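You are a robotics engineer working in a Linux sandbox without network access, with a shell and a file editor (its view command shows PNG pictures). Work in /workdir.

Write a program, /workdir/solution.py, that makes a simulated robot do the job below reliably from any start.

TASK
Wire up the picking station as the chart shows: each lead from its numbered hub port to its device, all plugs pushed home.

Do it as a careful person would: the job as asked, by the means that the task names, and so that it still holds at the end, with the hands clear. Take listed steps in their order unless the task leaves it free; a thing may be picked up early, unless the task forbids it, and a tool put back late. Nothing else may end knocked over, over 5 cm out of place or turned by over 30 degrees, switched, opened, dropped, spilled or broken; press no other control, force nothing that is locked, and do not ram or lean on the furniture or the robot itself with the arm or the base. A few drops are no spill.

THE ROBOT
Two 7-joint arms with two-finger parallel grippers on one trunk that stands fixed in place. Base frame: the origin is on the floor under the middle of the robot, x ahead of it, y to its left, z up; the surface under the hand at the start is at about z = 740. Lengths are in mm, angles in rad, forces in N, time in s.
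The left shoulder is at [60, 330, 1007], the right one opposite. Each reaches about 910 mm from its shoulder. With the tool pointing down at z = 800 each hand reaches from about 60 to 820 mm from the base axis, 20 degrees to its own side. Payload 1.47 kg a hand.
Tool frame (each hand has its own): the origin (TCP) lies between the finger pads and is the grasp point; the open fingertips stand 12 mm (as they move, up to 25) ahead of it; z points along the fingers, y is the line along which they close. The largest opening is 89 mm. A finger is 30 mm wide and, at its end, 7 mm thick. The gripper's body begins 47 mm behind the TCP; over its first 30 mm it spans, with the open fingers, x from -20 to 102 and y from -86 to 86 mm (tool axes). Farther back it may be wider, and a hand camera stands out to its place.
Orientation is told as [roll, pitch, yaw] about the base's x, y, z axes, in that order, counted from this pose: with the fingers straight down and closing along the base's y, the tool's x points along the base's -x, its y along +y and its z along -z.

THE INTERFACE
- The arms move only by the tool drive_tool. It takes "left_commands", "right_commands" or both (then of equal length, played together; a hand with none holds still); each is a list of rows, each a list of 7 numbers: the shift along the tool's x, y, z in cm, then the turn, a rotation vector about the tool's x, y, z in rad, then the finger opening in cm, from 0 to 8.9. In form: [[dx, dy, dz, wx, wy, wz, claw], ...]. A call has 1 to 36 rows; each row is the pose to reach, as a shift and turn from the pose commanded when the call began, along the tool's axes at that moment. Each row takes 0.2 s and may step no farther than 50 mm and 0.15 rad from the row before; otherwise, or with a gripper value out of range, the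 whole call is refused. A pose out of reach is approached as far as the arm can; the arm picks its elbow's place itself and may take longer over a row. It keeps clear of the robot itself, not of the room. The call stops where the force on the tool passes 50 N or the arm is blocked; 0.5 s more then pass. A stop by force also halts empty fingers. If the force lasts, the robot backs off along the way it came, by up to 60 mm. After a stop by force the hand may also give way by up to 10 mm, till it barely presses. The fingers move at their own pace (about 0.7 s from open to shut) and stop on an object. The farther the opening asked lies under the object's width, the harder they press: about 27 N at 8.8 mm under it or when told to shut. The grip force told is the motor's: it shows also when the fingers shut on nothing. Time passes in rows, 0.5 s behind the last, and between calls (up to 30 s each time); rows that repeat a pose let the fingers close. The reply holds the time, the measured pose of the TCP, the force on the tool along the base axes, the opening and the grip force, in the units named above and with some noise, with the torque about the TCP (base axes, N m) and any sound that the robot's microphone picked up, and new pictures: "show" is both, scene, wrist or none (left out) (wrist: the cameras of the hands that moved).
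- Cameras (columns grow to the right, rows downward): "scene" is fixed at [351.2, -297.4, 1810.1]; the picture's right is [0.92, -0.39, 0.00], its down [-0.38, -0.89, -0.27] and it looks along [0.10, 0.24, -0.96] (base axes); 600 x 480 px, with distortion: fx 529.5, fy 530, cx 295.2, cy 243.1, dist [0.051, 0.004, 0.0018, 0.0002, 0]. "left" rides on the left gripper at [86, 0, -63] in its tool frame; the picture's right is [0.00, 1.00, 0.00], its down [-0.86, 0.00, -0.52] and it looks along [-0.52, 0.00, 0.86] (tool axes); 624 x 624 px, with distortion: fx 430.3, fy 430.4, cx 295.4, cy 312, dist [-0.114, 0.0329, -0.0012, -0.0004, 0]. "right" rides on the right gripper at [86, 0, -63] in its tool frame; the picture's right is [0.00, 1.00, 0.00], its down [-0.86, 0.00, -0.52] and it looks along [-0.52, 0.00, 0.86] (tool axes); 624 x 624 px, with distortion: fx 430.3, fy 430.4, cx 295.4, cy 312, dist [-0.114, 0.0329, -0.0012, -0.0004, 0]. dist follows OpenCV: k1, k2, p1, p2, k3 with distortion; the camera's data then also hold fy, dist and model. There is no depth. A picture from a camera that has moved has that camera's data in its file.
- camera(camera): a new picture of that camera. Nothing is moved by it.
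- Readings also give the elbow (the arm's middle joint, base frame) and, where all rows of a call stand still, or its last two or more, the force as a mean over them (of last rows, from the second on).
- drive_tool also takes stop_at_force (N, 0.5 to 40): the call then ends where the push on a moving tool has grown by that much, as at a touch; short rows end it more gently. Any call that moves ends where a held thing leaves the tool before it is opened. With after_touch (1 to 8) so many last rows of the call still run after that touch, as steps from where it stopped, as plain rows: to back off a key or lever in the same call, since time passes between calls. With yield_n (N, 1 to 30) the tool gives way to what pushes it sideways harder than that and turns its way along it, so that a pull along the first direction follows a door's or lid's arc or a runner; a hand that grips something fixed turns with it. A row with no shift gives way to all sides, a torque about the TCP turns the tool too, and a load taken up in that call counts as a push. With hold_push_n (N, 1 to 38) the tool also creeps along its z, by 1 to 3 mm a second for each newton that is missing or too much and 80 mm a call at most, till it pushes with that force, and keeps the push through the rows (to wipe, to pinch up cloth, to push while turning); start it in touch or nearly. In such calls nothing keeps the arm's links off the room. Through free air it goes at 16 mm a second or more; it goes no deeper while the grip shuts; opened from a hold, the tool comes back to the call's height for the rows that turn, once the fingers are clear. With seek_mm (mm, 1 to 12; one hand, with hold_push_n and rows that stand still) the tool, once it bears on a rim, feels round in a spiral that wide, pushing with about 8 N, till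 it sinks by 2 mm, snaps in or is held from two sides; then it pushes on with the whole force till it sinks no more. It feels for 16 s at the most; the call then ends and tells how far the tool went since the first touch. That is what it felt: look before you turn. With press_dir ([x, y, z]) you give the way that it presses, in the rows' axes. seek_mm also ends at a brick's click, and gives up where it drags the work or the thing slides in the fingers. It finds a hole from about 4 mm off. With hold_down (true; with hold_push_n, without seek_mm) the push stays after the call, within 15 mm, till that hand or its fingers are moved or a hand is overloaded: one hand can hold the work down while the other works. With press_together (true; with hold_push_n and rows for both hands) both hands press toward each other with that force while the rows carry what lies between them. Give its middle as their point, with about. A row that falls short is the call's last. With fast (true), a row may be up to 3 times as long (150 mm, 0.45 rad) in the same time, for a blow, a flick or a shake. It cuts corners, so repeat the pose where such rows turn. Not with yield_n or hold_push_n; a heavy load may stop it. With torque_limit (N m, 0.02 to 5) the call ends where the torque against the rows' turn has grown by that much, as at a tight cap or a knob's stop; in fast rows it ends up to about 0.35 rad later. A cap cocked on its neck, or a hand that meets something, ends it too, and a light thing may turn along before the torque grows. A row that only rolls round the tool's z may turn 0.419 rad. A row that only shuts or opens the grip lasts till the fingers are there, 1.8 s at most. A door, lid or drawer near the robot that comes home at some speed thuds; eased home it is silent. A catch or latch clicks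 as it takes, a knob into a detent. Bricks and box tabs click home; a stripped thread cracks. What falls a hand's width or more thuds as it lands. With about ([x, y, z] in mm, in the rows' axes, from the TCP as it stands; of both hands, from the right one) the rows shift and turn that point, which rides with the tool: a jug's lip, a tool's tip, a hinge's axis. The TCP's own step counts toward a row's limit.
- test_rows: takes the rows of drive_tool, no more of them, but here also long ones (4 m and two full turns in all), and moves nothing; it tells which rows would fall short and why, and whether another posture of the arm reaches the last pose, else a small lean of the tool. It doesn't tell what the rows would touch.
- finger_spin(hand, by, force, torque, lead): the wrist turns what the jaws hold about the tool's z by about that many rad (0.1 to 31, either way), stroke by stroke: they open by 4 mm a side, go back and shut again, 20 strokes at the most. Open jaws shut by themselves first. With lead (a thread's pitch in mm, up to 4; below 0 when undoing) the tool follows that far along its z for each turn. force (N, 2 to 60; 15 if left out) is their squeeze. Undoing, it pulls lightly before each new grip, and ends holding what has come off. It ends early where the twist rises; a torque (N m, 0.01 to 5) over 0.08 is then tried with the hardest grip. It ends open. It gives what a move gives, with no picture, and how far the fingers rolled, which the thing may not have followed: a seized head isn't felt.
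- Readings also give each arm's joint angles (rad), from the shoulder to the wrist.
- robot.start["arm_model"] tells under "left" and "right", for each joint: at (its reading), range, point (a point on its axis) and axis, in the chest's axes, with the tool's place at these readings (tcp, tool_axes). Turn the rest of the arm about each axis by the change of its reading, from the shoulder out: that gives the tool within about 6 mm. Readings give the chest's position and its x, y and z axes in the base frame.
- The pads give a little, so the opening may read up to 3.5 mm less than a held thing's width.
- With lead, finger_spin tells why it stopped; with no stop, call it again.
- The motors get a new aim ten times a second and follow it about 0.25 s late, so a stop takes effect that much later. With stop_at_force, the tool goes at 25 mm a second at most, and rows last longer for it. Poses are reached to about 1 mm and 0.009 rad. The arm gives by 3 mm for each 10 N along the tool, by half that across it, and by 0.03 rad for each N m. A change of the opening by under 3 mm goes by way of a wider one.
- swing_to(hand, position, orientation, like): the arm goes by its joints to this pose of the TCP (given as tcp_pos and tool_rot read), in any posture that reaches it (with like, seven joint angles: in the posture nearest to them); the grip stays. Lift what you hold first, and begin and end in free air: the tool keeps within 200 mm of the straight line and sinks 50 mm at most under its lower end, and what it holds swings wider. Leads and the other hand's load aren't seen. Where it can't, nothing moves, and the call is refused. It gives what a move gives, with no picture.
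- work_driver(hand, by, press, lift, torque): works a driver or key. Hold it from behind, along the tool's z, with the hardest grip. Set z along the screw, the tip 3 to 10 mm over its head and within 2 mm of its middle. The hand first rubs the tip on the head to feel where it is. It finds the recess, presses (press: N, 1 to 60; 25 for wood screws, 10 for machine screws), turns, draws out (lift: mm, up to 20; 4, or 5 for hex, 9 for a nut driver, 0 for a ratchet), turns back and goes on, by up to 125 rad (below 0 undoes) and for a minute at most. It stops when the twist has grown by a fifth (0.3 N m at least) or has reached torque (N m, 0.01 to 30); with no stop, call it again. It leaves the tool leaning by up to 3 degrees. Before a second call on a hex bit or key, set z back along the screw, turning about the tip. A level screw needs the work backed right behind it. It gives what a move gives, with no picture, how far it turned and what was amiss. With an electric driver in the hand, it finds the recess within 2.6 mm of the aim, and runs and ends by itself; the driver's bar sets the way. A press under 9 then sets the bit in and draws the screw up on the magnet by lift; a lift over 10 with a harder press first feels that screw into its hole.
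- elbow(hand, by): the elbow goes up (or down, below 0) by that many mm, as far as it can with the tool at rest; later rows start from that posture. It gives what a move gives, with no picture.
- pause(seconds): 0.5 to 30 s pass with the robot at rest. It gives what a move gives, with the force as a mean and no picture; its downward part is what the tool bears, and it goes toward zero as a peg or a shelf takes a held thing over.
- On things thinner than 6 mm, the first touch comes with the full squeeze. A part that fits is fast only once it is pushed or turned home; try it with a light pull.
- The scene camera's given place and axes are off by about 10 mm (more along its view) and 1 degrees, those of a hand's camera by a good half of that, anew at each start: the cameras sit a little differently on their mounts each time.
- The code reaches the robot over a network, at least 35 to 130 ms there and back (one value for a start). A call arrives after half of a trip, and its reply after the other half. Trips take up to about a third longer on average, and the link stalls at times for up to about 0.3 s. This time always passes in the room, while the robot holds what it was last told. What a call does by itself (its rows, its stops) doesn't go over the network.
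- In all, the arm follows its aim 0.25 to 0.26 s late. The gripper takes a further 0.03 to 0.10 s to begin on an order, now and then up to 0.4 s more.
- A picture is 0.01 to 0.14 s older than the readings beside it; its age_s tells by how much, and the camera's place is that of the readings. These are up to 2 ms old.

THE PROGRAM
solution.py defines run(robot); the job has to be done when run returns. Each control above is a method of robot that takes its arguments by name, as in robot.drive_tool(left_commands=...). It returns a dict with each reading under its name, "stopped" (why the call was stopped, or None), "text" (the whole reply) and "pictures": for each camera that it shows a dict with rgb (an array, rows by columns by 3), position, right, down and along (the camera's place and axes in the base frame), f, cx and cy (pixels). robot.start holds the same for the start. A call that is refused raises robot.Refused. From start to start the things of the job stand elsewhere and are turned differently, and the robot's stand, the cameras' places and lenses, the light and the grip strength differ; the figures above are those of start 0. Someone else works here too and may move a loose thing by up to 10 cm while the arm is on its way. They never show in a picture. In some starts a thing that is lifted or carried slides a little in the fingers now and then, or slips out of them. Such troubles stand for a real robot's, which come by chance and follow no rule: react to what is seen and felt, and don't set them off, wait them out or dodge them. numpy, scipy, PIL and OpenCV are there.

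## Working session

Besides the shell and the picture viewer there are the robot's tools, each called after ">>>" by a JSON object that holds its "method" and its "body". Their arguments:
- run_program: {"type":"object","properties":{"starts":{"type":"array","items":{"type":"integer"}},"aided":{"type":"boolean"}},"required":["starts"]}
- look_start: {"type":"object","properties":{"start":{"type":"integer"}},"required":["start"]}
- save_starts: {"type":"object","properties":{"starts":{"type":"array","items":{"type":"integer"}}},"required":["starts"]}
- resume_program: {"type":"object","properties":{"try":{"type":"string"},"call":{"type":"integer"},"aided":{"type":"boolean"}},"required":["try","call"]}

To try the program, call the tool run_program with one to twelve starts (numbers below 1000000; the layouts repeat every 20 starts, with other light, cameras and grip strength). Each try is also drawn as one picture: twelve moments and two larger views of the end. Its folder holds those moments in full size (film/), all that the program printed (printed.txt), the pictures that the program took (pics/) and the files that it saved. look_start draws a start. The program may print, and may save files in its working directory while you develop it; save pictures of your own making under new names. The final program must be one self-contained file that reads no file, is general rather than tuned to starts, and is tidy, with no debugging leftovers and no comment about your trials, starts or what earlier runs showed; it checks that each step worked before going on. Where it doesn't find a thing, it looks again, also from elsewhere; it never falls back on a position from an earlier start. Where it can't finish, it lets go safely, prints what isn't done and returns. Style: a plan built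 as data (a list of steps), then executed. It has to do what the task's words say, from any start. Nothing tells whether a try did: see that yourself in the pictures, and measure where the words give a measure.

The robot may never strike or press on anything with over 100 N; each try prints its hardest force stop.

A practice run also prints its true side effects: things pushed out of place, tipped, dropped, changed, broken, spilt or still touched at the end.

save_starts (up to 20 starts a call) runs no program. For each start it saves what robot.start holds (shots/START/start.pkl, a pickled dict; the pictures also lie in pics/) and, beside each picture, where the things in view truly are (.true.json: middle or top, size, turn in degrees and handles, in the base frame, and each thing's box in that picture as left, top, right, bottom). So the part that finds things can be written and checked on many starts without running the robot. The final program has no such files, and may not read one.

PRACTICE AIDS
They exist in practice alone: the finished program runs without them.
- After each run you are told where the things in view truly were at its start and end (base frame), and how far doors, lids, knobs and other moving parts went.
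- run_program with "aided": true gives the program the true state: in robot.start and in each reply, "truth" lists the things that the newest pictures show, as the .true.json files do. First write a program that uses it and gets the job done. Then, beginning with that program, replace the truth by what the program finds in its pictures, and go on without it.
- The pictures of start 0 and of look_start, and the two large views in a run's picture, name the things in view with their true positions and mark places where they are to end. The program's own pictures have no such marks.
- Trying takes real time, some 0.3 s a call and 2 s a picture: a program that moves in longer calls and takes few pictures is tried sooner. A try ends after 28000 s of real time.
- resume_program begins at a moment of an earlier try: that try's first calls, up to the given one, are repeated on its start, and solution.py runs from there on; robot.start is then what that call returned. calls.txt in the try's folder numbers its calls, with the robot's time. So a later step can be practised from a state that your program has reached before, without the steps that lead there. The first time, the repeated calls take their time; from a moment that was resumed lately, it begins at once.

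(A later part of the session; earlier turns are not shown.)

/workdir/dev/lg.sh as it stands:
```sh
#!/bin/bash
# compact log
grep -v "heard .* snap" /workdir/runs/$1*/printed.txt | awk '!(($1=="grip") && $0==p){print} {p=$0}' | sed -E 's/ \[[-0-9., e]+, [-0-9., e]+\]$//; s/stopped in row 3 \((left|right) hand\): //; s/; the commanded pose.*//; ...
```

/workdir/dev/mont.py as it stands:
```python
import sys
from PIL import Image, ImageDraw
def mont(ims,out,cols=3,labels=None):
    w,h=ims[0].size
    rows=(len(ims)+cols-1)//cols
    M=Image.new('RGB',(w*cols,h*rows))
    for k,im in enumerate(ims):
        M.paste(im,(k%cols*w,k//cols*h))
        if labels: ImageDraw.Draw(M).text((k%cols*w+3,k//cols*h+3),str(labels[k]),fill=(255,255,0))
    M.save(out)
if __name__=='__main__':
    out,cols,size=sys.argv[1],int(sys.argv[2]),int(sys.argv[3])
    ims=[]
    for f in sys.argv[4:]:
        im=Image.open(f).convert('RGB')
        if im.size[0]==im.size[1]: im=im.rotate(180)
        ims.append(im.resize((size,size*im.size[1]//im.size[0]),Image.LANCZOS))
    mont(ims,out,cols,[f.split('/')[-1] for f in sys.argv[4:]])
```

```bash
cd /workdir/dev; for r in 014_start43 014_start45 014_start58; do echo "#### $r"; ./lg.sh $r 170 | grep -v "in hand\|gripped\|inspect\|overview\|close #"; done
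```

```text
#### 014_start43
== measure_station () call 0 t 0.0
station 7.981640977182501
 swing left [ 378.7 509.2 1081.1 0. -0. 3.14] [ 2.06 0.43 -2.69 2.08 0.18 1.46 -0.7 ]
calibration [595.08 50.38 739.17 0. 0. 0.02] 0.28 [ 0.08 1.91 -10.35 6.04 -2.82 -4.5 ] [ 0.63 -0.34 9.21 3.59 19.68 6.43]
calibration [595.08 50.38 739.17 0. 0. 0.02] 0.28 [ 0.08 1.91 -10.35 6.04 -2.82 -4.5 ] [ 0.63 -0.34 9.21 3.59 19.68 6.43]
 table 740.3 [-0.1 0.3 0.3] [ 515.4 -119.8 765.3 -0. -0. -1.57]
calibration [594.88 50.5 740.24 0. 0. -0.11] 0.03 [ 0.42 2.39 -11.42 5.8 -3.22 -3.78] [ 0.53 0.11 7.94 3.34 19.44 5.44]
== make_room ('yellow',) call 26 t 72.8
 room #27 gr[-264.2, 14.3]h-90m0.19 gr[-220.8, 14.0]h-88m0.33
 room #27 wh[-206.4, -115.0]h101m0.13 wh[-249.5, -125.0]h101m0.16
== wire ('yellow',) call 27 t 78.5
 grip HUB 6 right boot -31 12 [ 443.14 -211.04 768.13 0.2 0. -1.92] 7.72 11.72 False
 lay aside at [-136.92 -183.97 6.5 ] 1.2173146784208293 0
 grip SIGNAL LAMP right sides -6.5 27.0 [ 475.21 -190.69 770.2 0. 0.17 -1.86] 1.61 3.1 True
 pushed [ 0.3 -0.4 0.2 -0. -0. -0. ] [-3.4 0.6 0.8] snap True
 grip HUB 6 right sides -6.5 27.0 [ 454.14 -141.2 767.74 0. 0. -1.98] 1.2 2.9 True
 pushed [ 0.73 -0.28 0. -0. -0. -0. ] [-1.2 -0.8 0.4] snap True
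== make_room ('orange',) call 81 t 181.9
 room #82 gr[-220.7, 12.4]h-96m0.19 gr[-264.1, 15.3]h-95m0.19
 room #82 wh[-206.6, -115.1]h100m0.15 wh[-249.7, -124.9]h100m0.18
 grip FORCE SENSOR right sides -6.5 27.0 [389.79 -70.47 767.74 0. 0. -1.37] 1.15 1.15 False
 lay aside at [-236.39 -64.46 6.5 ] 1.7729702793210693 0
 room #101 gr[-220.2, 12.5]h-94m0.18 gr[-264.0, 15.4]h-95m0.19
 room #101 wh[-236.4, -66.2]h100m0.16 wh[-269.2, -96.3]h98m0.19
== wire ('orange',) call 101 t 216.6
 swing right [ 382.2 -508.9 1079.6 -0. -0. -3.14] [ 0.44 -0.53 -0.71 2.07 -0.34 1.5 -0.18]
 grip HUB 5 left sides -6.5 27.0 [527.78 138.01 769.62 0.2 0. -2. ] 1.99 3.83 True
 pushed [-2.81 -0.64 -1.04 -0.01 -0.01 0. ] [ 1. -0.7 -1.4] None True
 sought [ 1.39 -1.34 0.66 -0.04 -0.07 0. ] [-8.54 1.75 0.26] snap it sank and bears again, or is held from two sides
 grip WRIST CAMERA right sides -6.5 27.0 [532. 63.83 769.49 0. 0.32 -2.15] 2.35 3.93 True
 pushed [ 0.57 -0.1 0.1 0.01 -0.01 -0. ] [-3.1 -1.3 2.2] snap True
== make_room ('red',) call 140 t 314.2
 room #142 bl[-230.8, 199.2]h-119m0.15 bl[-189.9, 179.3]h-116m0.16
 grip BIN CAMERA left sides -6.5 27.0 [411.09 241.99 769.49 0. 0.32 1.15] 1.81 1.81 False
 lay aside at [-159.48 79. 6.5 ] 4.2952613085425355 0
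 room #159 bl[-230.7, 198.8]h-119m0.15 bl[-159.2, 81.3]h-108m0.16
 room #159 gr[-219.8, 11.5]h-95m0.20 gr[-264.5, 13.5]h-97m0.22
 room #159 wh[-269.6, -97.7]h95m0.13 wh[-236.4, -67.1]h98m0.13
== wire ('red',) call 159 t 353.4
 grip HUB 1 left sides 17 23 [525.19 250.05 770.54 0. 0. 1.93] 3.2 7.2 False
 lay aside at [-85.76 165.78 6.5 ] 5.076582861383886 0
 grip HUB 1 left sides 17 23 [517.37 196.36 770.2 0. -0.17 1.94] 3.41 8.91 False
 lay aside at [-95.09 135.83 6.5 ] 5.080343344338404 0
 grip HUB 1 left sides 8 27.0 [505.79 172.38 769.49 0. 0.32 -1.23] 3.29 10.29 False
 lay aside at [-94.37 116.85 6.5 ] 5.0578390493297025 0
 grip HUB 1 left sides -6.5 27.0 [499.2 173.21 767.74 0. 0. 1.91] 6.7 8.27 True
 pushed [ 0.2 -0.24 0.1 -0. -0.01 0. ] [-1.1 0.1 -0.1] snap True
 grip GRIPPER DRIVE left sides -6.5 22 [559.77 259.51 769.49 0. 0.32 2.79] 25.08 26.57 True
 pushed [ 0.4 -0.03 -0.1 0. -0.01 -0. ] [-1.2 -0.1 0. ] snap True
== make_room ('blue',) call 246 t 508.9
 room #247 gr[-220.6, 10.8]h-93m0.16 gr[-264.2, 13.8]h-96m0.19
 room #247 wh[-236.6, -67.1]h97m0.13 wh[-270.0, -97.7]h95m0.21
== wire ('blue',) call 247 t 510.7
 grip BIN CAMERA left sides -6.5 27.0 [401.99 118.4 770.15 -0. -0.1 0.87] 1.08 2.6 True
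 pushed [-0.34 0.45 0.66 0.01 -0.01 0. ] [-1.1 -0.9 0. ] snap True
 grip HUB 2 left sides -6.5 22 [355.46 236.14 768.22 0. 0.17 0.62] 3.05 4.67 True
 pushed [-1.12 0.07 -0. -0. -0. -0.01] [-0.1 -1.7 -1.4] snap True
== make_room ('green',) call 281 t 596.9
 swing left [ 379.5 509. 1076.4 0.01 0.01 3.14] [ 2.05 0.43 -2.69 2.1 0.2 1.44 -0.7 ]
 room #284 wh[-236.2, -67.3]h98m0.13 wh[-269.2, -97.5]h95m0.20
== wire ('green',) call 284 t 606.8
 grip ARM LINK left sides -6.5 27.0 [374.57 68.33 767.74 0. 0. 1.56] 1.11 2.61 True
 pushed [-0.43 -0.54 -0.2 0. -0.01 -0. ] [-0.4 -0.7 -0.2] snap True
 grip HUB 3 left sides -6.5 27.0 [333.89 71.24 767.74 0. 0. 1.41] 1.0 2.69 True
 pushed [-0.27 -0.55 0. 0. -0.01 -0. ] [-2.8 0.7 0.3] snap True
== make_room ('white',) call 319 t 689.0
== wire ('white',) call 321 t 696.3
 grip FORCE SENSOR right sides -6.5 27.0 [359.94 -21.77 767.74 0. 0. -1.36] 1.18 2.69 True
 pushed [ 1.37 -0.39 0.1 -0. -0. -0. ] [-0.7 -0.3 -1.1] snap True
 grip HUB 4 right sides -6.5 27.0 [327.44 -51.72 767.74 0. 0. -1.32] 1.03 2.89 True
 pushed [ 1.67 -0.31 -0.1 0.01 -0.01 -0. ] [-1.2 -0.2 0.3] snap True
== park () call 365 t 803.1
== end () call 366 t 805.5
#### 014_start45
== measure_station () call 0 t 0.0
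station 6.942356563801949
 swing left [ 378.2 508.4 1078.4 0. 0. 3.14] [ 0.95 -0.92 -0.91 2.04 -0.68 1.73 0.16]
calibration [544.78 -49.3 739.87 0. 0. -2.97] 0.35 [ 0.14 -4.26 -2.2 6.49 -8.94 -4.37] [ 0.98 -3.62 -5.67 -7.72 4.35 7.22]
calibration [544.83 -49.33 739.73 0. 0. -2.93] 0.32 [ 0.22 -4.5 -2.07 5.65 -9.5 -3.96] [ 0.95 -3.65 -5.55 -7.53 4.49 7.29]
 table 740.1 [ 0. -0.1 0.3] [ 464.7 -149.7 765.1 0. -0. -1.57]
calibration [544.78 -49.24 740.07 0. 0. -1.46] 0.03 [ 0.78 -4.78 -2.14 3.96 -11.43 -4.72] [ 1.25 -3.12 -5.83 -7.03 3.14 5.52]
== make_room ('yellow',) call 27 t 74.4
 room #28 gr[-200.3, -52.9]h-96m0.23 gr[-231.3, -53.8]h-86m0.27
 room #28 wh[-208.3, -190.9]h104m0.15 wh[-250.6, -202.3]h104m0.18
== wire ('yellow',) call 28 t 80.0
 grip HUB 6 right sides -6.5 27.0 [ 470.85 -315.17 767.57 0. 0. -1.47] 1.12 2.53 True
 pushed [ 2.06 -0.59 -0.1 0. -0. -0. ] [-3.6 -2.4 1.4] snap True
 grip SIGNAL LAMP right sides -6.5 27.0 [ 510.7 -272. 770.02 0. 0.17 -3.12] 1.61 2.96 True
 pushed [ 0.92 -0.47 0.3 0. -0.01 -0.01] [-3.5 -0.9 0.1] snap True
== make_room ('orange',) call 66 t 156.2
 room #67 gr[-200.1, -51.0]h-99m0.20 gr[-231.8, -52.4]h-93m0.24
 room #67 wh[-139.8, -229.9]h78m0.10 wh[-251.0, -202.0]h103m0.17
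== wire ('orange',) call 67 t 158.7
 grip WRIST CAMERA right sides -6.5 27.0 [489.53 31.11 771.57 0.2 0.17 -2.08] 2.63 3.96 True
orange lead: the right hand did not get to [489.53 31.11 771.57 0.2 0.17 -2.08]: stopped in row 5 (right hand): the force on the tool changed by as much as was asked
 grip HUB 5 right sides -6.5 27.0 [457.89 53.47 767.57 0. 0. -2.07] 1.59 3.08 True
 pushed [ 1.03 -0.9 0.1 0. -0.01 0.01] [-1. -0.1 -0.4] snap True
 grip WRIST CAMERA right sides -6.5 27.0 [476.06 1.48 768.04 0. 0.17 -2.11] 1.77 3.2 True
 pushed [ 1.9 -0.39 -0.2 0. -0.02 -0. ] [-0.2 0.8 0.8] snap True
== make_room ('red',) call 119 t 293.3
 room #121 bl[-182.7, 163.5]h-100m0.17 bl[-225.6, 168.9]h-105m0.17
 grip BIN CAMERA left sides -6.5 27.0 [362.85 120.56 767.57 0. 0. 1.44] 0.97 0.97 False
 lay aside at [-142.88 73.37 6.5 ] 4.582649815227286 0
 room #139 bl[-141.7, 75.0]h-95m0.14 bl[-225.8, 169.0]h-104m0.18
 room #139 gr[-204.7, -51.7]h-103m0.17 gr[-230.3, -52.3]h-89m0.20
== wire ('red',) call 139 t 333.4
 grip GRIPPER DRIVE left boot -31 12 [463.92 199.74 766.07 0. 0. 1.65] 3.17 7.17 False
 lay aside at [-98.64 148.15 6.5 ] 4.79084315570674 0
 grip HUB 1 left boot -31 12 [447.56 150.38 771.3 0.2 0.32 -1.2 ] 16.31 20.31 False
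red lead: the left hand did not get to [447.56 150.38 771.3 0.2 0.32 -1.2 ]: stopped in row 5 (left hand): the force on the tool changed by as much as was asked
 swing left [ 381.7 511.1 1080. 0. 0. 3.14] [ 0.91 -0.85 -0.91 2.03 -0.64 1.69 0.12]
 grip HUB 1 left boot -31 12 [456.45 157.83 770.1 0.2 -0.17 1.93] 13.24 17.24 False
 lay aside at [-93.59 100.21 6.5 ] 5.069265481343865 0
 grip GRIPPER DRIVE left sides -6.5 22 [417. 71.51 770.37 0. 0. 1.21] 7.18 8.52 True
 pushed [-0.95 -0.77 -0.4 0. -0. 0. ] [-0.9 0.3 -0.3] snap True
 grip HUB 1 left sides -6.5 27.0 [444.9 134.78 767.57 0. 0. 1.92] 1.19 2.74 True
 pushed [-0.01 -0.49 -0.1 -0. -0.01 -0. ] [-1.6 -0.4 0.1] snap True
== make_room ('blue',) call 224 t 508.6
 room #225 gr[-204.5, -51.9]h-102m0.19 gr[-229.9, -52.0]h-90m0.21
== wire ('blue',) call 225 t 510.4
 grip BIN CAMERA left sides -6.5 27.0 [399.89 93.94 767.57 0. 0. 1.48] 1.55 2.87 True
 ! 236 ['stopped in row 5 (left hand): the held thing left the tool
blue lead: the left hand did not get to [511.72 335.41 840.07 0. 0. 3.14]: stopped in row 5 (left hand): the held thing left the tool
 grip BIN CAMERA left sides -6.5 27.0 [389.79 91.07 767.57 0. 0. 1.24] 3.5 5.72 True
 pushed [-1.41 -0.39 0.8 -0. -0.01 -0. ] [-0.5 -0.7 -1. ] snap True
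 grip HUB 2 left sides -6.5 22 [429.32 222.9 776.13 -0.35 -0.5 1.12] 3.03 4.66 True
blue lead: the fingers shut to 19 mm, not on the plug's sides
 grip HUB 2 left sides 8 27.0 [433.75 205.72 770. 0. -0.5 1.16] 2.03 6.41 False
 lay aside at [-154.15 332.32 6.5 ] 4.302132083719845 0
 grip HUB 2 left sides -6.5 27.0 [387.75 273.03 772.13 0. -0.26 0.86] 0.76 2.39 True
 pushed [-1.1 -0.34 -0.39 0. -0. -0.01] [-2.6 1. 1.6] snap True
== make_room ('green',) call 308 t 689.8
 room #309 wh[-249.8, -201.4]h105m0.24 wh[-248.2, -217.7]h-87m0.43
== wire ('green',) call 309 t 691.4
 grip ARM LINK right boot -31 12 [345. -70.69 766.07 0. 0. 1.4 ] 1.96 5.96 False
 lay aside at [-185. -41.58 6.5 ] 4.541186080831909 0
 grip ARM LINK left sides -6.5 27.0 [361.48 -84.78 767.57 0. 0. 1.42] 1.46 2.88 True
 pushed [-0.21 -0.31 -1.2 0. -0.01 -0. ] [-2. 0.1 0.6] snap True
 swing left [ 379.2 510.1 1079. 0. 0. 3.14] [ 0.4 -0.53 -0.69 2.08 -0.33 1.49 -0.19]
 grip HUB 3 right sides -6.5 27.0 [314.99 -94.64 767.57 0. 0. 1.42] 0.9 2.52 True
 pushed [-0.75 -0.1 -0. 0. -0.02 0. ] [ 0.5 -1.4 0.3] snap True
== make_room ('white',) call 371 t 827.3
== wire ('white',) call 372 t 829.5
 grip FORCE SENSOR right sides -6.5 27.0 [ 402.62 -285.05 770.37 0. 0. -1.75] 1.04 2.36 True
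 pushed [ 2.49 -0.65 -0.2 0. -0.01 -0. ] [-2.4 0.4 0.4] snap True
 grip HUB 4 right sides -6.5 27.0 [ 294.41 -257.01 767.57 0. 0. -1.32] 1.1 2.63 True
 swing right [ 382.8 -505.8 1081.6 -0. 0.01 -3.14] [-2.23 0.86 2.24 2.04 -0.64 1.69 0.13]
 pushed [ 2.35 -0.19 0.1 0. -0. -0. ] [-1.3 -0.1 0.3] snap True
== park () call 418 t 941.0
== end () call 419 t 943.1
#### 014_start58
== measure_station () call 0 t 0.0
station 7.99951482187832
 swing left [ 382.1 511.3 1077.6 0. -0. 3.14] [ 1.07 -1.01 -0.92 2.02 -0.76 1.81 0.24]
calibration [ 595.71 -100.04 739.13 0. 0. 1.07] 0.37 [ 0.29 -1.52 0.48 4.34 -1.4 1.63] [-4.85 0.72 11.86 -8.98 4.39 5.58]
calibration [ 595.72 -100.04 739.11 0. 0. 1.09] 0.37 [ 0.29 -1.53 0.5 4.38 -1.4 1.59] [-4.87 0.61 11.87 -9.39 4.55 5.53]
 table 740.2 [ 0.7 -0.7 0.8] [ 516.7 -199.9 765.2 -0.01 0. -1.57]
calibration [595.45 -99.73 740.14 0. 0. -0.32] 0.03 [ 0.61 -1.1 -0.16 2.84 -1.28 4.4 ] [-5.03 1.02 10.47 -9.1 5.49 7.07]
== make_room ('yellow',) call 28 t 74.5
 swing right [ 376.9 -508.8 1080.7 -0.01 0. -3.14] [ 1. -0.96 -0.9 2.03 -0.71 1.77 0.2 ]
 room #31 gr[-216.6, -63.0]h-69m0.20 gr[-176.2, -45.3]h-70m0.20
 room #31 wh[-213.5, -309.4]h108m0.15 wh[-172.2, -294.4]h108m0.16
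 grip FORCE SENSOR right sides 8 27.0 [ 420.99 -385.65 767.64 0. 0. -1.23] 1.66 1.66 False
 lay aside at [-231.73 -263.55 6.5 ] 1.9076862982185605 0
 room #49 gr[-214.7, -62.5]h-68m0.19 gr[-174.3, -45.4]h-70m0.20
 room #49 wh[-244.6, -268.1]h120m0.28 wh[-231.5, -289.7]h-65m0.28
== wire ('yellow',) call 49 t 118.6
 grip SIGNAL LAMP right sides -6.5 27.0 [ 519.15 -348.45 770.1 0. 0.17 -2.33] 1.67 3.23 True
 pushed [ 0.55 0.13 -0.2 -0. -0.01 -0.01] [-2.9 -1.3 1.6] snap True
 grip HUB 6 right sides -6.5 27.0 [ 485.4 -324.86 767.64 0. 0. -2.12] 1.17 2.69 True
 pushed [ 0.4 -0.25 0.1 0.01 -0.01 -0. ] [-1.3 0.1 -1.2] snap True
== make_room ('orange',) call 88 t 195.1
 room #89 gr[-175.5, -45.5]h-70m0.18 gr[-216.0, -62.6]h-71m0.19
 room #89 wh[-243.3, -272.9]h112m0.24 wh[-237.9, -286.1]h104m0.31
== wire ('orange',) call 89 t 196.7
 grip WRIST CAMERA right sides -6.5 27.0 [504.43 60.17 767.64 0. 0. -1.77] 1.72 3.21 True
 pushed [-1.11 -0.16 0.3 0.01 -0.01 0. ] [-0.6 0.3 -0.6] snap True
 grip HUB 5 right sides -6.5 27.0 [486.64 14.15 767.64 0. 0. -1.51] 1.57 3.14 True
 pushed [-1.16 -0.11 0.2 -0. -0.01 -0. ] [-0.7 -0.3 -0.8] snap True
== make_room ('red',) call 132 t 307.2
 room #134 bl[-258.7, 243.5]h-95m0.18 bl[-215.0, 242.6]h-94m0.18
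 grip BIN CAMERA left sides -6.5 27.0 [380.29 149.73 767.64 0. 0. 1.56] 0.97 0.97 False
 lay aside at [-175.33 322.71 6.5 ] 4.7015229194583394 0
 room #153 bl[-168.2, 308.0]h-69m0.17 bl[-259.0, 243.8]h-94m0.22
 room #153 gr[-177.5, -48.7]h-72m0.17 gr[-216.9, -62.9]h-73m0.17
== wire ('red',) call 153 t 348.9
 grip GRIPPER DRIVE left sides -6.5 27.0 [539.13 171.75 769.51 -0.2 0. 1.09] 1.99 3.53 True
red lead: the left hand did not get to [539.13 171.75 769.51 -0.2 0. 1.09]: stopped in row 5 (left hand): the force on the tool changed by as much as was asked
 grip HUB 1 left sides -6.5 27.0 [504.57 190.12 767.64 0. 0. 1.09] 1.3 3.11 True
 pushed [-1.45 -0.17 -0.1 -0. -0.01 -0. ] [-1.1 0.5 -0.4] snap True
 grip GRIPPER DRIVE left sides -6.5 27.0 [561.5 104.66 768.12 0. 0.17 -2.96] 1.85 3.39 True
 pushed [-0.21 -0.14 -0.1 0. -0. -0. ] [-1.2 -2.5 -0.1] snap True
== make_room ('blue',) call 200 t 449.8
 room #201 gr[-217.3, -63.5]h-71m0.16 gr[-177.6, -49.0]h-71m0.17
== wire ('blue',) call 201 t 451.6
 grip BIN CAMERA left sides -6.5 27.0 [420.15 151.78 767.64 0. 0. 1.92] 1.09 2.58 True
 pushed [-0.53 -0.4 -0. 0. -0.01 0. ] [-1.7 -1.1 0.7] snap True
 grip HUB 2 left sides -6.5 27.0 [339.14 150.03 767.64 0. 0. 1.43] 0.85 2.71 True
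 pushed [ 0.03 -1.12 0.1 -0. -0.01 -0. ] [-1.4 0.8 -0.4] snap True
== make_room ('green',) call 238 t 534.8
== wire ('green',) call 239 t 536.6
 grip ARM LINK right sides -6.5 27.0 [ 416.62 -140.86 767.64 0. 0. 1.95] 1.09 3.11 True
 pushed [-0.5 0.15 -0.6 0.01 -0.01 -0. ] [-0.3 -1. 0.1] snap True
 grip HUB 3 right sides -6.5 27.0 [ 383.15 -152.81 767.64 0. 0. 1.55] 0.98 2.66 True
 pushed [-0.15 -0.18 -0. 0. -0.01 -0. ] [-1.3 0.1 -1.2] snap True
== make_room ('white',) call 277 t 625.2
== wire ('white',) call 278 t 627.4
 grip FORCE SENSOR right sides 17 23 [ 355.72 -350.93 783.06 0. -0.01 -1.14] 2.37 6.37 False
 swing right [ 379.3 -509.8 1078. 0. 0. -3.14] [-2.43 0.7 2.29 2.06 -0.51 1.58 -0.02]
 lay aside at [-222.48 -247.76 6.5 ] 1.9989557042528152 0
 grip HUB 4 right sides -6.5 27.0 [ 350.11 -383.72 771.64 0.2 0.17 -1.46] 1.82 3.44 True
 pushed [-10.86 -1.45 -0.19 0. -0.01 -0.01] [-1.8 -2.7 0.8] None True
 sought [ 1.44 -1.75 0.51 0.01 -0.05 0.01] [-7.82 -2.38 1.26] snap it sank and bears again, or is held from two sides
 grip FORCE SENSOR right sides -6.5 27.0 [ 344.03 -194.78 768.12 0. 0.17 -3.13] 1.55 7.05 False
 lay aside at [-244.21 -65.56 6.5 ] 3.156458829941085 0
 grip FORCE SENSOR right sides -6.5 27.0 [ 357.29 -165.59 767.64 0. 0. -0.19] 0.88 2.38 True
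 pushed [-0.16 -0.37 -0.3 0. -0.01 -0. ] [-0.4 0. -0.3] snap True
== park () call 361 t 819.4
== end () call 362 t 821.7
```

View /workdir/runs/014_start58/film.png

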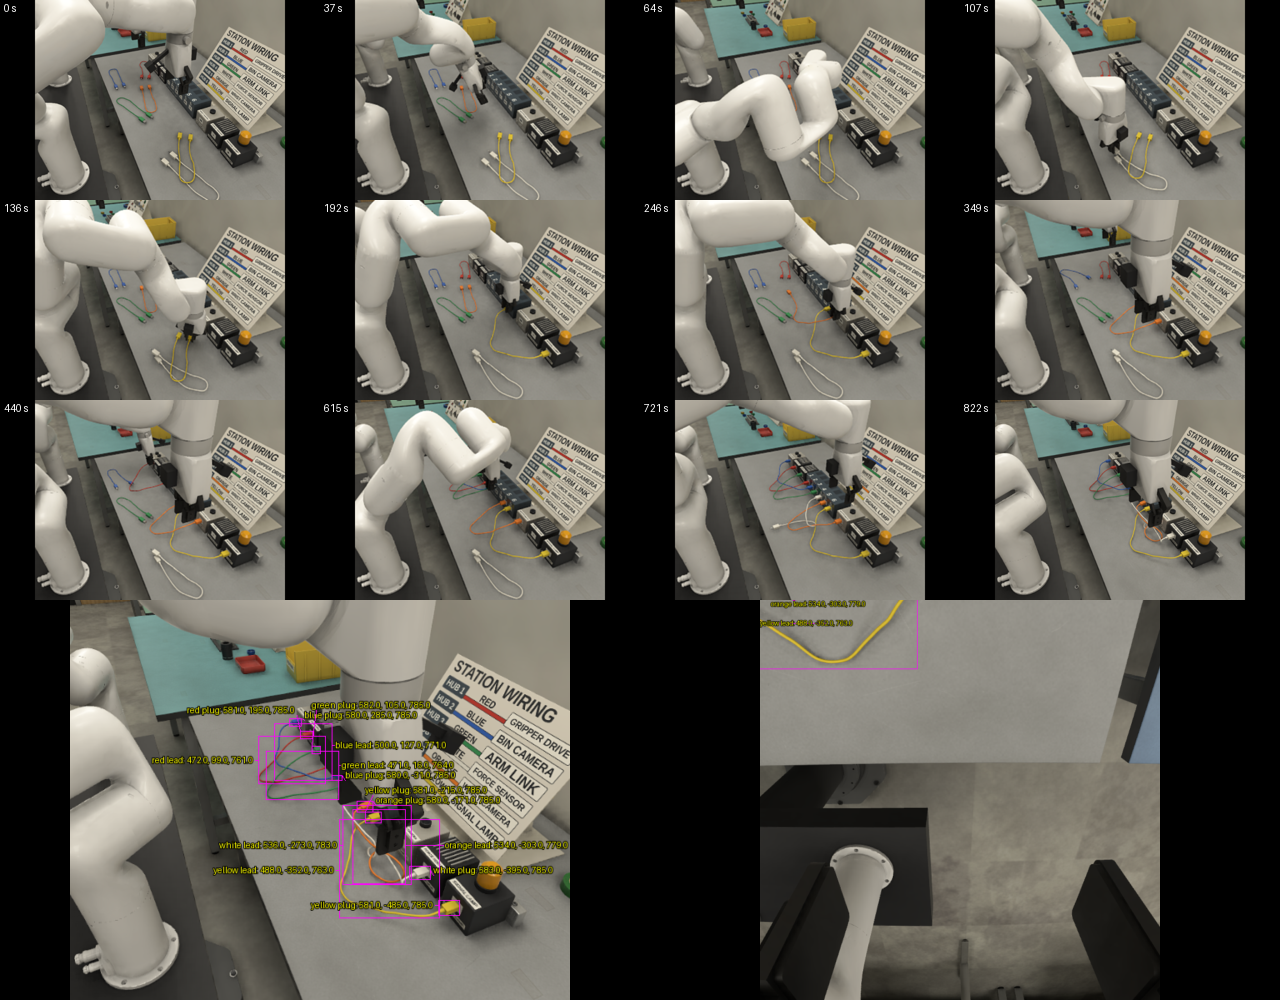

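```bash
cd /workdir/dev; python3 tr.py pics 014_start58 630 278 299 319 337 360 361; ./lg.sh 014_start58 200 | sed -n '/make_room (.white/,$p' | grep -v "in hand\|gripped"
```

```text
== make_room ('white',) call 277 t 625.2
== wire ('white',) call 278 t 627.4
 overview #279 wh[-243.0, -272.1]h111m0.24 wh[-237.0, -285.8]h-67m0.31
 close #282 wh[-232.5, -267.8, 19.3]r-0.00p0.01h115m0.13 wh[-234.4, -287.1]h95m0.26
 grip FORCE SENSOR right sides 17 23 [ 355.72 -350.93 783.06 0. -0.01 -1.14] 2.37 6.37 False
 swing right [ 379.3 -509.8 1078. 0. 0. -3.14] [-2.43 0.7 2.29 2.06 -0.51 1.58 -0.02]
 lay aside at [-222.48 -247.76 6.5 ] 1.9989557042528152 0
 overview #299 wh[-219.7, -248.6]h111m0.16 wh[-240.9, -273.8]h94m0.18
 close #302 wh[-241.3, -273.6]h96m0.08 wh[-220.7, -248.5]h113m0.08
 grip HUB 4 right sides -6.5 27.0 [ 350.11 -383.72 771.64 0.2 0.17 -1.46] 1.82 3.44 True
 pushed [-10.86 -1.45 -0.19 0. -0.01 -0.01] [-1.8 -2.7 0.8] None True
 sought [ 1.44 -1.75 0.51 0.01 -0.05 0.01] [-7.82 -2.38 1.26] snap it sank and bears again, or is held from two sides
 overview #319 wh[-252.2, -96.0]h-178m0.13
 close #322 wh[-254.2, -95.6]h-179m0.09
 grip FORCE SENSOR right sides -6.5 27.0 [ 344.03 -194.78 768.12 0. 0.17 -3.13] 1.55 7.05 False
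 lay aside at [-244.21 -65.56 6.5 ] 3.156458829941085 0
 overview #337 wh[-243.2, -64.9]h170m0.07
 close #340 wh[-244.5, -65.1]h169m0.12
 grip FORCE SENSOR right sides -6.5 27.0 [ 357.29 -165.59 767.64 0. 0. -0.19] 0.88 2.38 True
 pushed [-0.16 -0.37 -0.3 0. -0.01 -0. ] [-0.4 0. -0.3] snap True
== inspect () call 355 t 801.6
 inspect GRIPPER DRIVE 0.0 357
 inspect BIN CAMERA -0.2 357
 inspect ARM LINK 0.0 357
 inspect HUB 1 -0.8 359
 inspect HUB 2 -0.8 359
 inspect HUB 3 -0.5 359
 inspect HUB 6 -0.5 360
 inspect HUB 5 0.0 360
 inspect HUB 4 -0.5 360
 inspect SIGNAL LAMP -0.8 361
 inspect WRIST CAMERA -1.0 361
 inspect FORCE SENSOR -0.8 361
== inspect () call 361 t 819.4
== inspect () call 361 t 819.4
== inspect () call 361 t 819.4
== park () call 361 t 819.4
== end () call 362 t 821.7
```

View /workdir/v/a.png

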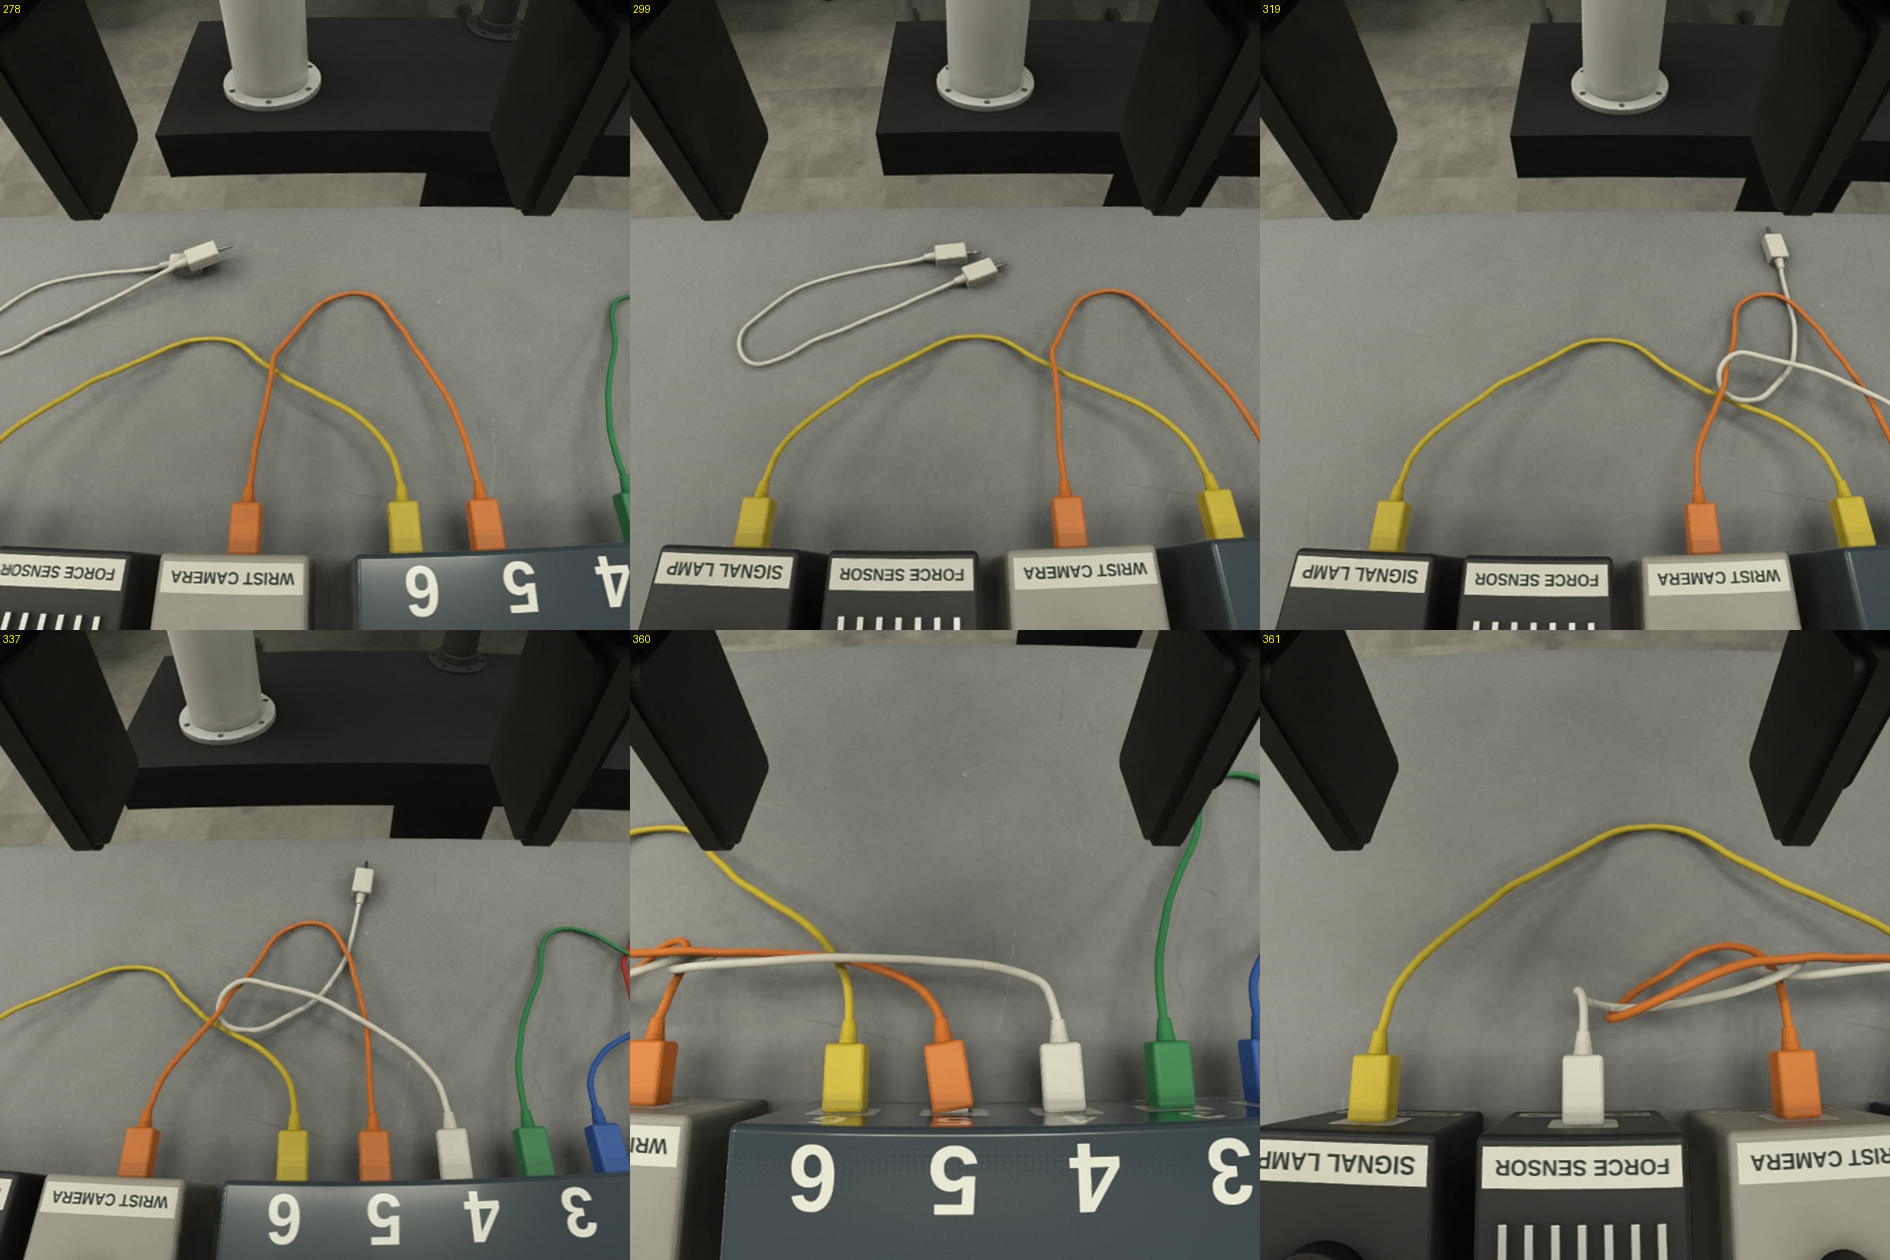

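```bash
cd /workdir/dev; ./lg.sh 014_start43 200 | sed -n '/wire (.red/,/make_room (.blue/p' | grep -v "in hand\|gripped";  ./lg.sh 014_start45 200 | sed -n '/wire (.red/,/make_room (.green/p' | grep -v "in hand\|gripped"; python3 tr.py pics 014_start43 470 160 177 194 211 229 232 247 284
```

```text
== wire ('red',) call 159 t 353.4
 overview #160 re[-50.3, 242.7]h-76m0.12 re[-75.9, 215.3]h-70m0.16
 close #163 re[-50.0, 243.0]h-76m0.12 re[-75.8, 215.8]h-69m0.16
 grip HUB 1 left sides 17 23 [525.19 250.05 770.54 0. 0. 1.93] 3.2 7.2 False
 lay aside at [-85.76 165.78 6.5 ] 5.076582861383886 0
 overview #177 re[-29.6, 220.5]h-62m0.12 re[-85.1, 165.1]h-71m0.16
 close #180 re[-29.4, 220.8, 6.4]r0.01p-0.03h-63m0.13 re[-85.1, 165.8]h-69m0.14
 grip HUB 1 left sides 17 23 [517.37 196.36 770.2 0. -0.17 1.94] 3.41 8.91 False
 lay aside at [-95.09 135.83 6.5 ] 5.080343344338404 0
 overview #194 re[-18.4, 213.2]h-50m0.10 re[-94.7, 136.2]h-70m0.20
 close #197 re[-94.4, 136.8]h-70m0.12
 grip HUB 1 left sides 8 27.0 [505.79 172.38 769.49 0. 0.32 -1.23] 3.29 10.29 False
 lay aside at [-94.37 116.85 6.5 ] 5.0578390493297025 0
 overview #210 re[-16.2, 212.0]h-47m0.15 re[-93.5, 116.2]h-71m0.17
 close #213 re[-93.5, 116.9]h-70m0.13
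 grip HUB 1 left sides -6.5 27.0 [499.2 173.21 767.74 0. 0. 1.91] 6.7 8.27 True
 pushed [ 0.2 -0.24 0.1 -0. -0.01 0. ] [-1.1 0.1 -0.1] snap True
 overview #226 re[-22.2, 205.0]h-20m0.11
 close #229 re[-21.9, 204.7]h-20m0.11
 grip GRIPPER DRIVE left sides -6.5 22 [559.77 259.51 769.49 0. 0.32 2.79] 25.08 26.57 True
 pushed [ 0.4 -0.03 -0.1 0. -0.01 -0. ] [-1.2 -0.1 0. ] snap True
== make_room ('blue',) call 246 t 508.9
== wire ('red',) call 139 t 333.4
 overview #140 re[-78.8, 218.5]h-87m0.18 re[-92.5, 193.4]h-81m0.20
 close #143 re[-78.7, 218.2]h-86m0.20 re[-92.6, 193.8]h-80m0.20
 grip GRIPPER DRIVE left boot -31 12 [463.92 199.74 766.07 0. 0. 1.65] 3.17 7.17 False
 lay aside at [-98.64 148.15 6.5 ] 4.79084315570674 0
 overview #158 re[-101.5, 150.4]h-91m0.15 re[-84.2, 179.6]h-70m0.19
 close #161 re[-101.5, 150.6, 7.9]r-0.06p0.10h-92m0.10 re[-84.3, 180.3]h-69m0.13
 grip HUB 1 left boot -31 12 [447.56 150.38 771.3 0.2 0.32 -1.2 ] 16.31 20.31 False
red lead: the left hand did not get to [447.56 150.38 771.3 0.2 0.32 -1.2 ]: stopped in row 5 (left hand): the force on the tool changed by as much as was asked
 swing left [ 381.7 511.1 1080. 0. 0. 3.14] [ 0.91 -0.85 -0.91 2.03 -0.64 1.69 0.12]
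 overview #171 re[-84.0, 180.4]h-68m0.15 re[-101.5, 153.7]h-93m0.18
 close #174 re[-101.5, 153.4, 8.2]r-0.08p0.11h-93m0.10 re[-83.7, 180.2]h-70m0.14
 grip HUB 1 left boot -31 12 [456.45 157.83 770.1 0.2 -0.17 1.93] 13.24 17.24 False
 lay aside at [-93.59 100.21 6.5 ] 5.069265481343865 0
 overview #189 re[-93.0, 99.1]h-79m0.16 re[-130.8, 114.5]h-112m0.17
 close #192 re[-93.1, 99.0]h-76m0.12 re[-130.3, 114.7]h-111m0.13 bl[-151.5, 81.7]h-105m0.12
 grip GRIPPER DRIVE left sides -6.5 22 [417. 71.51 770.37 0. 0. 1.21] 7.18 8.52 True
 pushed [-0.95 -0.77 -0.4 0. -0. 0. ] [-0.9 0.3 -0.3] snap True
 overview #207 re[-97.7, 178.1]h-71m0.14
 close #210 re[-97.9, 178.2]h-70m0.12 bl[-145.7, 136.7]h-93m0.13
 grip HUB 1 left sides -6.5 27.0 [444.9 134.78 767.57 0. 0. 1.92] 1.19 2.74 True
 pushed [-0.01 -0.49 -0.1 -0. -0.01 -0. ] [-1.6 -0.4 0.1] snap True
== make_room ('blue',) call 224 t 508.6
 room #225 gr[-204.5, -51.9]h-102m0.19 gr[-229.9, -52.0]h-90m0.21
== wire ('blue',) call 225 t 510.4
 overview #226 bl[-225.8, 169.1]h-104m0.17 bl[-145.5, 137.4]h-96m0.19
 close #229 bl[-145.7, 136.9]h-95m0.14
 grip BIN CAMERA left sides -6.5 27.0 [399.89 93.94 767.57 0. 0. 1.48] 1.55 2.87 True
 ! 236 ['stopped in row 5 (left hand): the held thing left the tool
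blue lead: the left hand did not get to [511.72 335.41 840.07 0. 0. 3.14]: stopped in row 5 (left hand): the held thing left the tool
 overview #240 bl[-156.8, 134.6]h-111m0.16 bl[-225.6, 169.0]h-103m0.17
 close #243 bl[-157.3, 134.3]h-109m0.13 bl[-226.2, 168.0, 6.7]r-0.04p-0.00h-99m0.14
 grip BIN CAMERA left sides -6.5 27.0 [389.79 91.07 767.57 0. 0. 1.24] 3.5 5.72 True
 pushed [-1.41 -0.39 0.8 -0. -0.01 -0. ] [-0.5 -0.7 -1. ] snap True
 overview #257 bl[-108.2, 276.9]h-100m0.13
 close #260 bl[-106.3, 273.6, 13.3]r0.00p0.50h-116m0.11
 grip HUB 2 left sides -6.5 22 [429.32 222.9 776.13 -0.35 -0.5 1.12] 3.03 4.66 True
blue lead: the fingers shut to 19 mm, not on the plug's sides
 overview #271 bl[-106.1, 272.8]h-103m0.18
 close #274 bl[-104.1, 272.4, 12.7]r0.03p0.50h-114m0.10
 grip HUB 2 left sides 8 27.0 [433.75 205.72 770. 0. -0.5 1.16] 2.03 6.41 False
 lay aside at [-154.15 332.32 6.5 ] 4.302132083719845 0
 overview #289 bl[-159.6, 322.6]h-123m0.15
 close #292 bl[-158.0, 322.1, 10.1]r0.03p0.26h-131m0.10
 grip HUB 2 left sides -6.5 27.0 [387.75 273.03 772.13 0. -0.26 0.86] 0.76 2.39 True
 pushed [-1.1 -0.34 -0.39 0. -0. -0.01] [-2.6 1. 1.6] snap True
== make_room ('green',) call 308 t 689.8
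```

View /workdir/v/a.png

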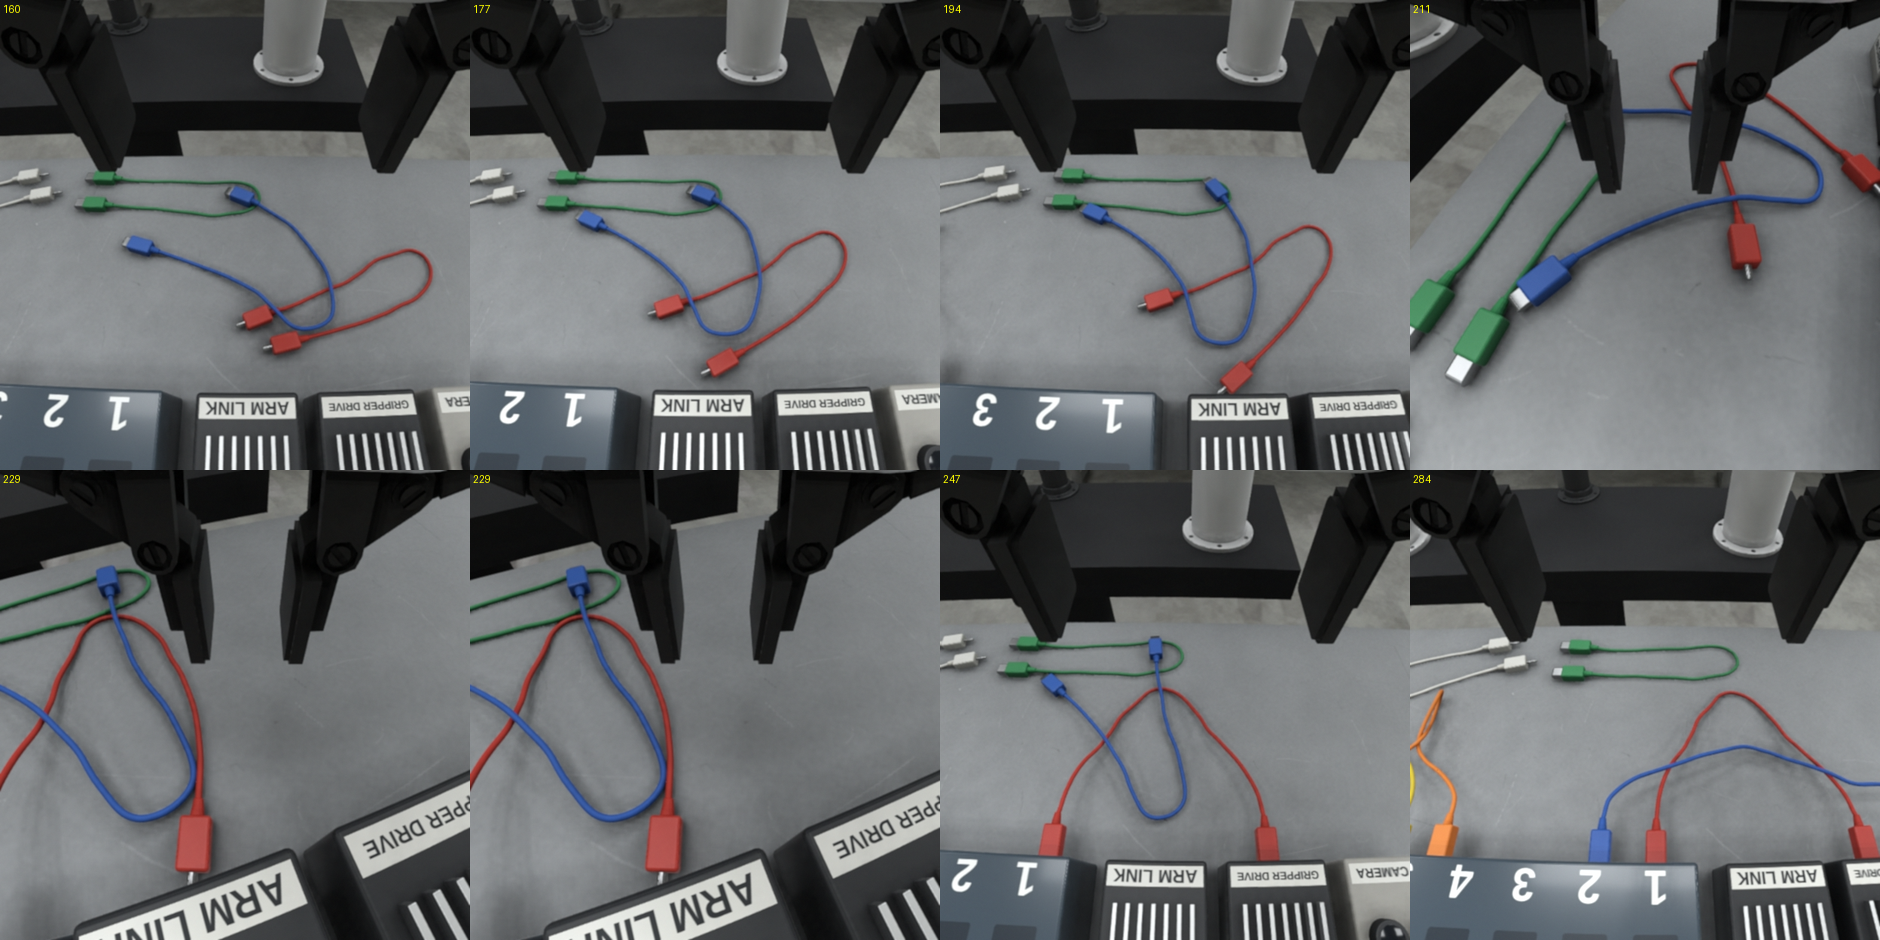

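```bash
cd /workdir/dev; cat lay.py; python3 lay.py; ls -la ../v | tail -20
```

```text
import json,glob,pickle
from s import *
from PIL import Image,ImageDraw
import mont
ims=[]
for i in range(20):
    S=pickle.load(open(f'../shots/{i}/start.pkl','rb'))
    r=[recognise_station(View(S['pictures'][s])) for s in ('left','right')]
    st=max(r,key=lambda a:a[0])[1]
    fx,fy=(495,-100) if i in(6,7) else (round((st.pose[0]-45)/50)*50+45,round(st.pose[1]/50)*50)
    # top-down mosaic from scene camera
    v=View(S['pictures']['scene'])
    X,Y=np.meshgrid(np.arange(-520,521,1.7),np.arange(-330,21,1.7))
    P=np.stack([fx+Y,fy+X,np.full_like(X,744)],-1)[::-1,::-1]
    px=v.project(P)[0].astype(np.float32)
    im=cv2.remap(v.rgb,px[...,0],px[...,1],cv2.INTER_CUBIC)
    th={}
    for f in glob.glob(f'../shots/{i}/pics/*.true.json'):
        for t in json.load(open(f))['things']:
            if 'plug' in t['name']: th[(t['name'][:2],tuple(t['centre'][:2]))]=t
    print(i,fx,fy,' '.join(f"{k[0]}({fx-k[1][0]:.0f},{k[1][1]-fy:.0f})" for k in sorted(th)))
    ims.append(Image.fromarray(im))
mont.mont(ims,'../v/a.png',3,list(range(20)))
0 645 -50 bl(228,253) bl(188,272) gr(248,40) gr(211,16) or(137,21) or(93,26) re(74,179) re(31,175) wh(268,-240) wh(224,-234)
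1 645 -50 bl(233,242) bl(190,252) gr(220,-105) gr(180,-123) or(136,59) or(93,50) re(87,188) re(49,208) wh(274,-202) wh(231,-191)
2 595 -50 bl(262,154) bl(220,143) gr(247,-99) gr(206,-82) or(79,104) or(36,94) re(73,258) re(30,265) wh(248,-255) wh(205,-248)
3 595 50 bl(231,200) bl(190,180) gr(264,13) gr(220,11) or(61,92) or(21,74) re(96,232) re(54,249) wh(249,-123) wh(206,-113)
4 545 0 bl(235,217) bl(193,228) gr(261,-24) gr(219,-36) or(165,-6) or(127,15) re(86,234) re(44,247) wh(228,-243) wh(185,-233)
5 545 -50 bl(227,169) bl(184,164) gr(232,-55) gr(201,-54) or(85,109) or(47,87) re(110,229) re(91,236) wh(252,-200) wh(210,-189)
6 495 -100 bl(262,160) bl(235,160) gr(246,-134) gr(204,-120) or(162,26) or(122,7) re(160,215) re(123,216) wh(229,-229) wh(185,-221)
7 495 -100 bl(255,197) bl(212,185) gr(260,-89) gr(218,-77) or(168,89) or(125,82) re(90,227) re(48,213) wh(231,-164) wh(187,-161)
8 545 -100 bl(267,163) bl(227,145) gr(214,-97) gr(177,-73) or(142,144) or(98,145) re(77,243) re(33,242) wh(244,-195) wh(201,-186)
9 595 -50 bl(225,201) bl(181,204) gr(279,-27) gr(236,-34) or(154,-23) or(110,-15) re(89,240) re(49,221) wh(237,-178) wh(194,-186)
10 595 0 bl(254,175) bl(212,162) gr(248,-64) gr(204,-67) or(96,19) or(52,23) re(55,127) re(15,144) wh(236,-247) wh(192,-249)
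11 595 -50 bl(258,189) bl(216,203) gr(264,-2) gr(221,7) or(98,96) or(55,106) re(103,202) re(60,206) wh(256,-128) wh(218,-150)
12 545 -100 bl(260,214) bl(225,187) gr(223,-111) gr(167,-124) or(124,102) or(84,86) re(120,251) re(69,283) wh(249,-196) wh(207,-209)
13 545 -50 bl(242,209) bl(198,202) gr(272,-35) gr(228,-41) or(77,26) or(34,16) re(70,191) re(26,191) wh(232,-208) wh(192,-227)
14 545 0 bl(252,253) bl(210,243) gr(266,-74) gr(222,-79) or(181,-9) or(138,-4) re(134,171) re(91,167) wh(285,-210) wh(241,-210)
15 645 -100 bl(276,225) bl(232,219) gr(269,21) gr(228,3) or(106,55) or(71,28) re(109,191) re(67,206) wh(222,-130) wh(179,-119)
16 595 -50 bl(257,142) bl(214,136) gr(171,-27) gr(127,-32) or(115,72) or(71,75) re(138,253) re(100,275) wh(257,-141) wh(214,-149)
17 595 -50 bl(235,246) bl(192,243) gr(255,-32) gr(212,-24) or(114,180) or(70,175) re(196,176) re(153,167) wh(257,-250) wh(214,-259)
18 595 -100 bl(259,244) bl(215,244) gr(216,-63) gr(175,-48) or(134,176) or(91,167) re(94,284) re(55,264) wh(214,-307) wh(173,-292)
19 545 -150 bl(231,280) bl(188,289) gr(237,-87) gr(193,-88) or(137,105) or(94,93) re(141,186) re(106,212) wh(227,-196) wh(183,-192)
total 14008
drwxr-xr-x 2 agent agent    4096 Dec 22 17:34 .
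drwxr-xr-x 8 agent agent    4096 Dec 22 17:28 ..
-rw-r--r-- 1 agent agent 2672790 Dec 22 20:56 a.png
-rw-r--r-- 1 agent agent  192323 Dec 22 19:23 b.png
-rw-r--r-- 1 agent agent 2381677 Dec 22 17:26 scene0.png
-rw-r--r-- 1 agent agent 2309164 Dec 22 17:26 scene12.png
-rw-r--r-- 1 agent agent  799635 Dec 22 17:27 scene18.png
-rw-r--r-- 1 agent agent 3324366 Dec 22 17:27 scene6.png
-rw-r--r-- 1 agent agent 2645021 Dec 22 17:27 w.png
```

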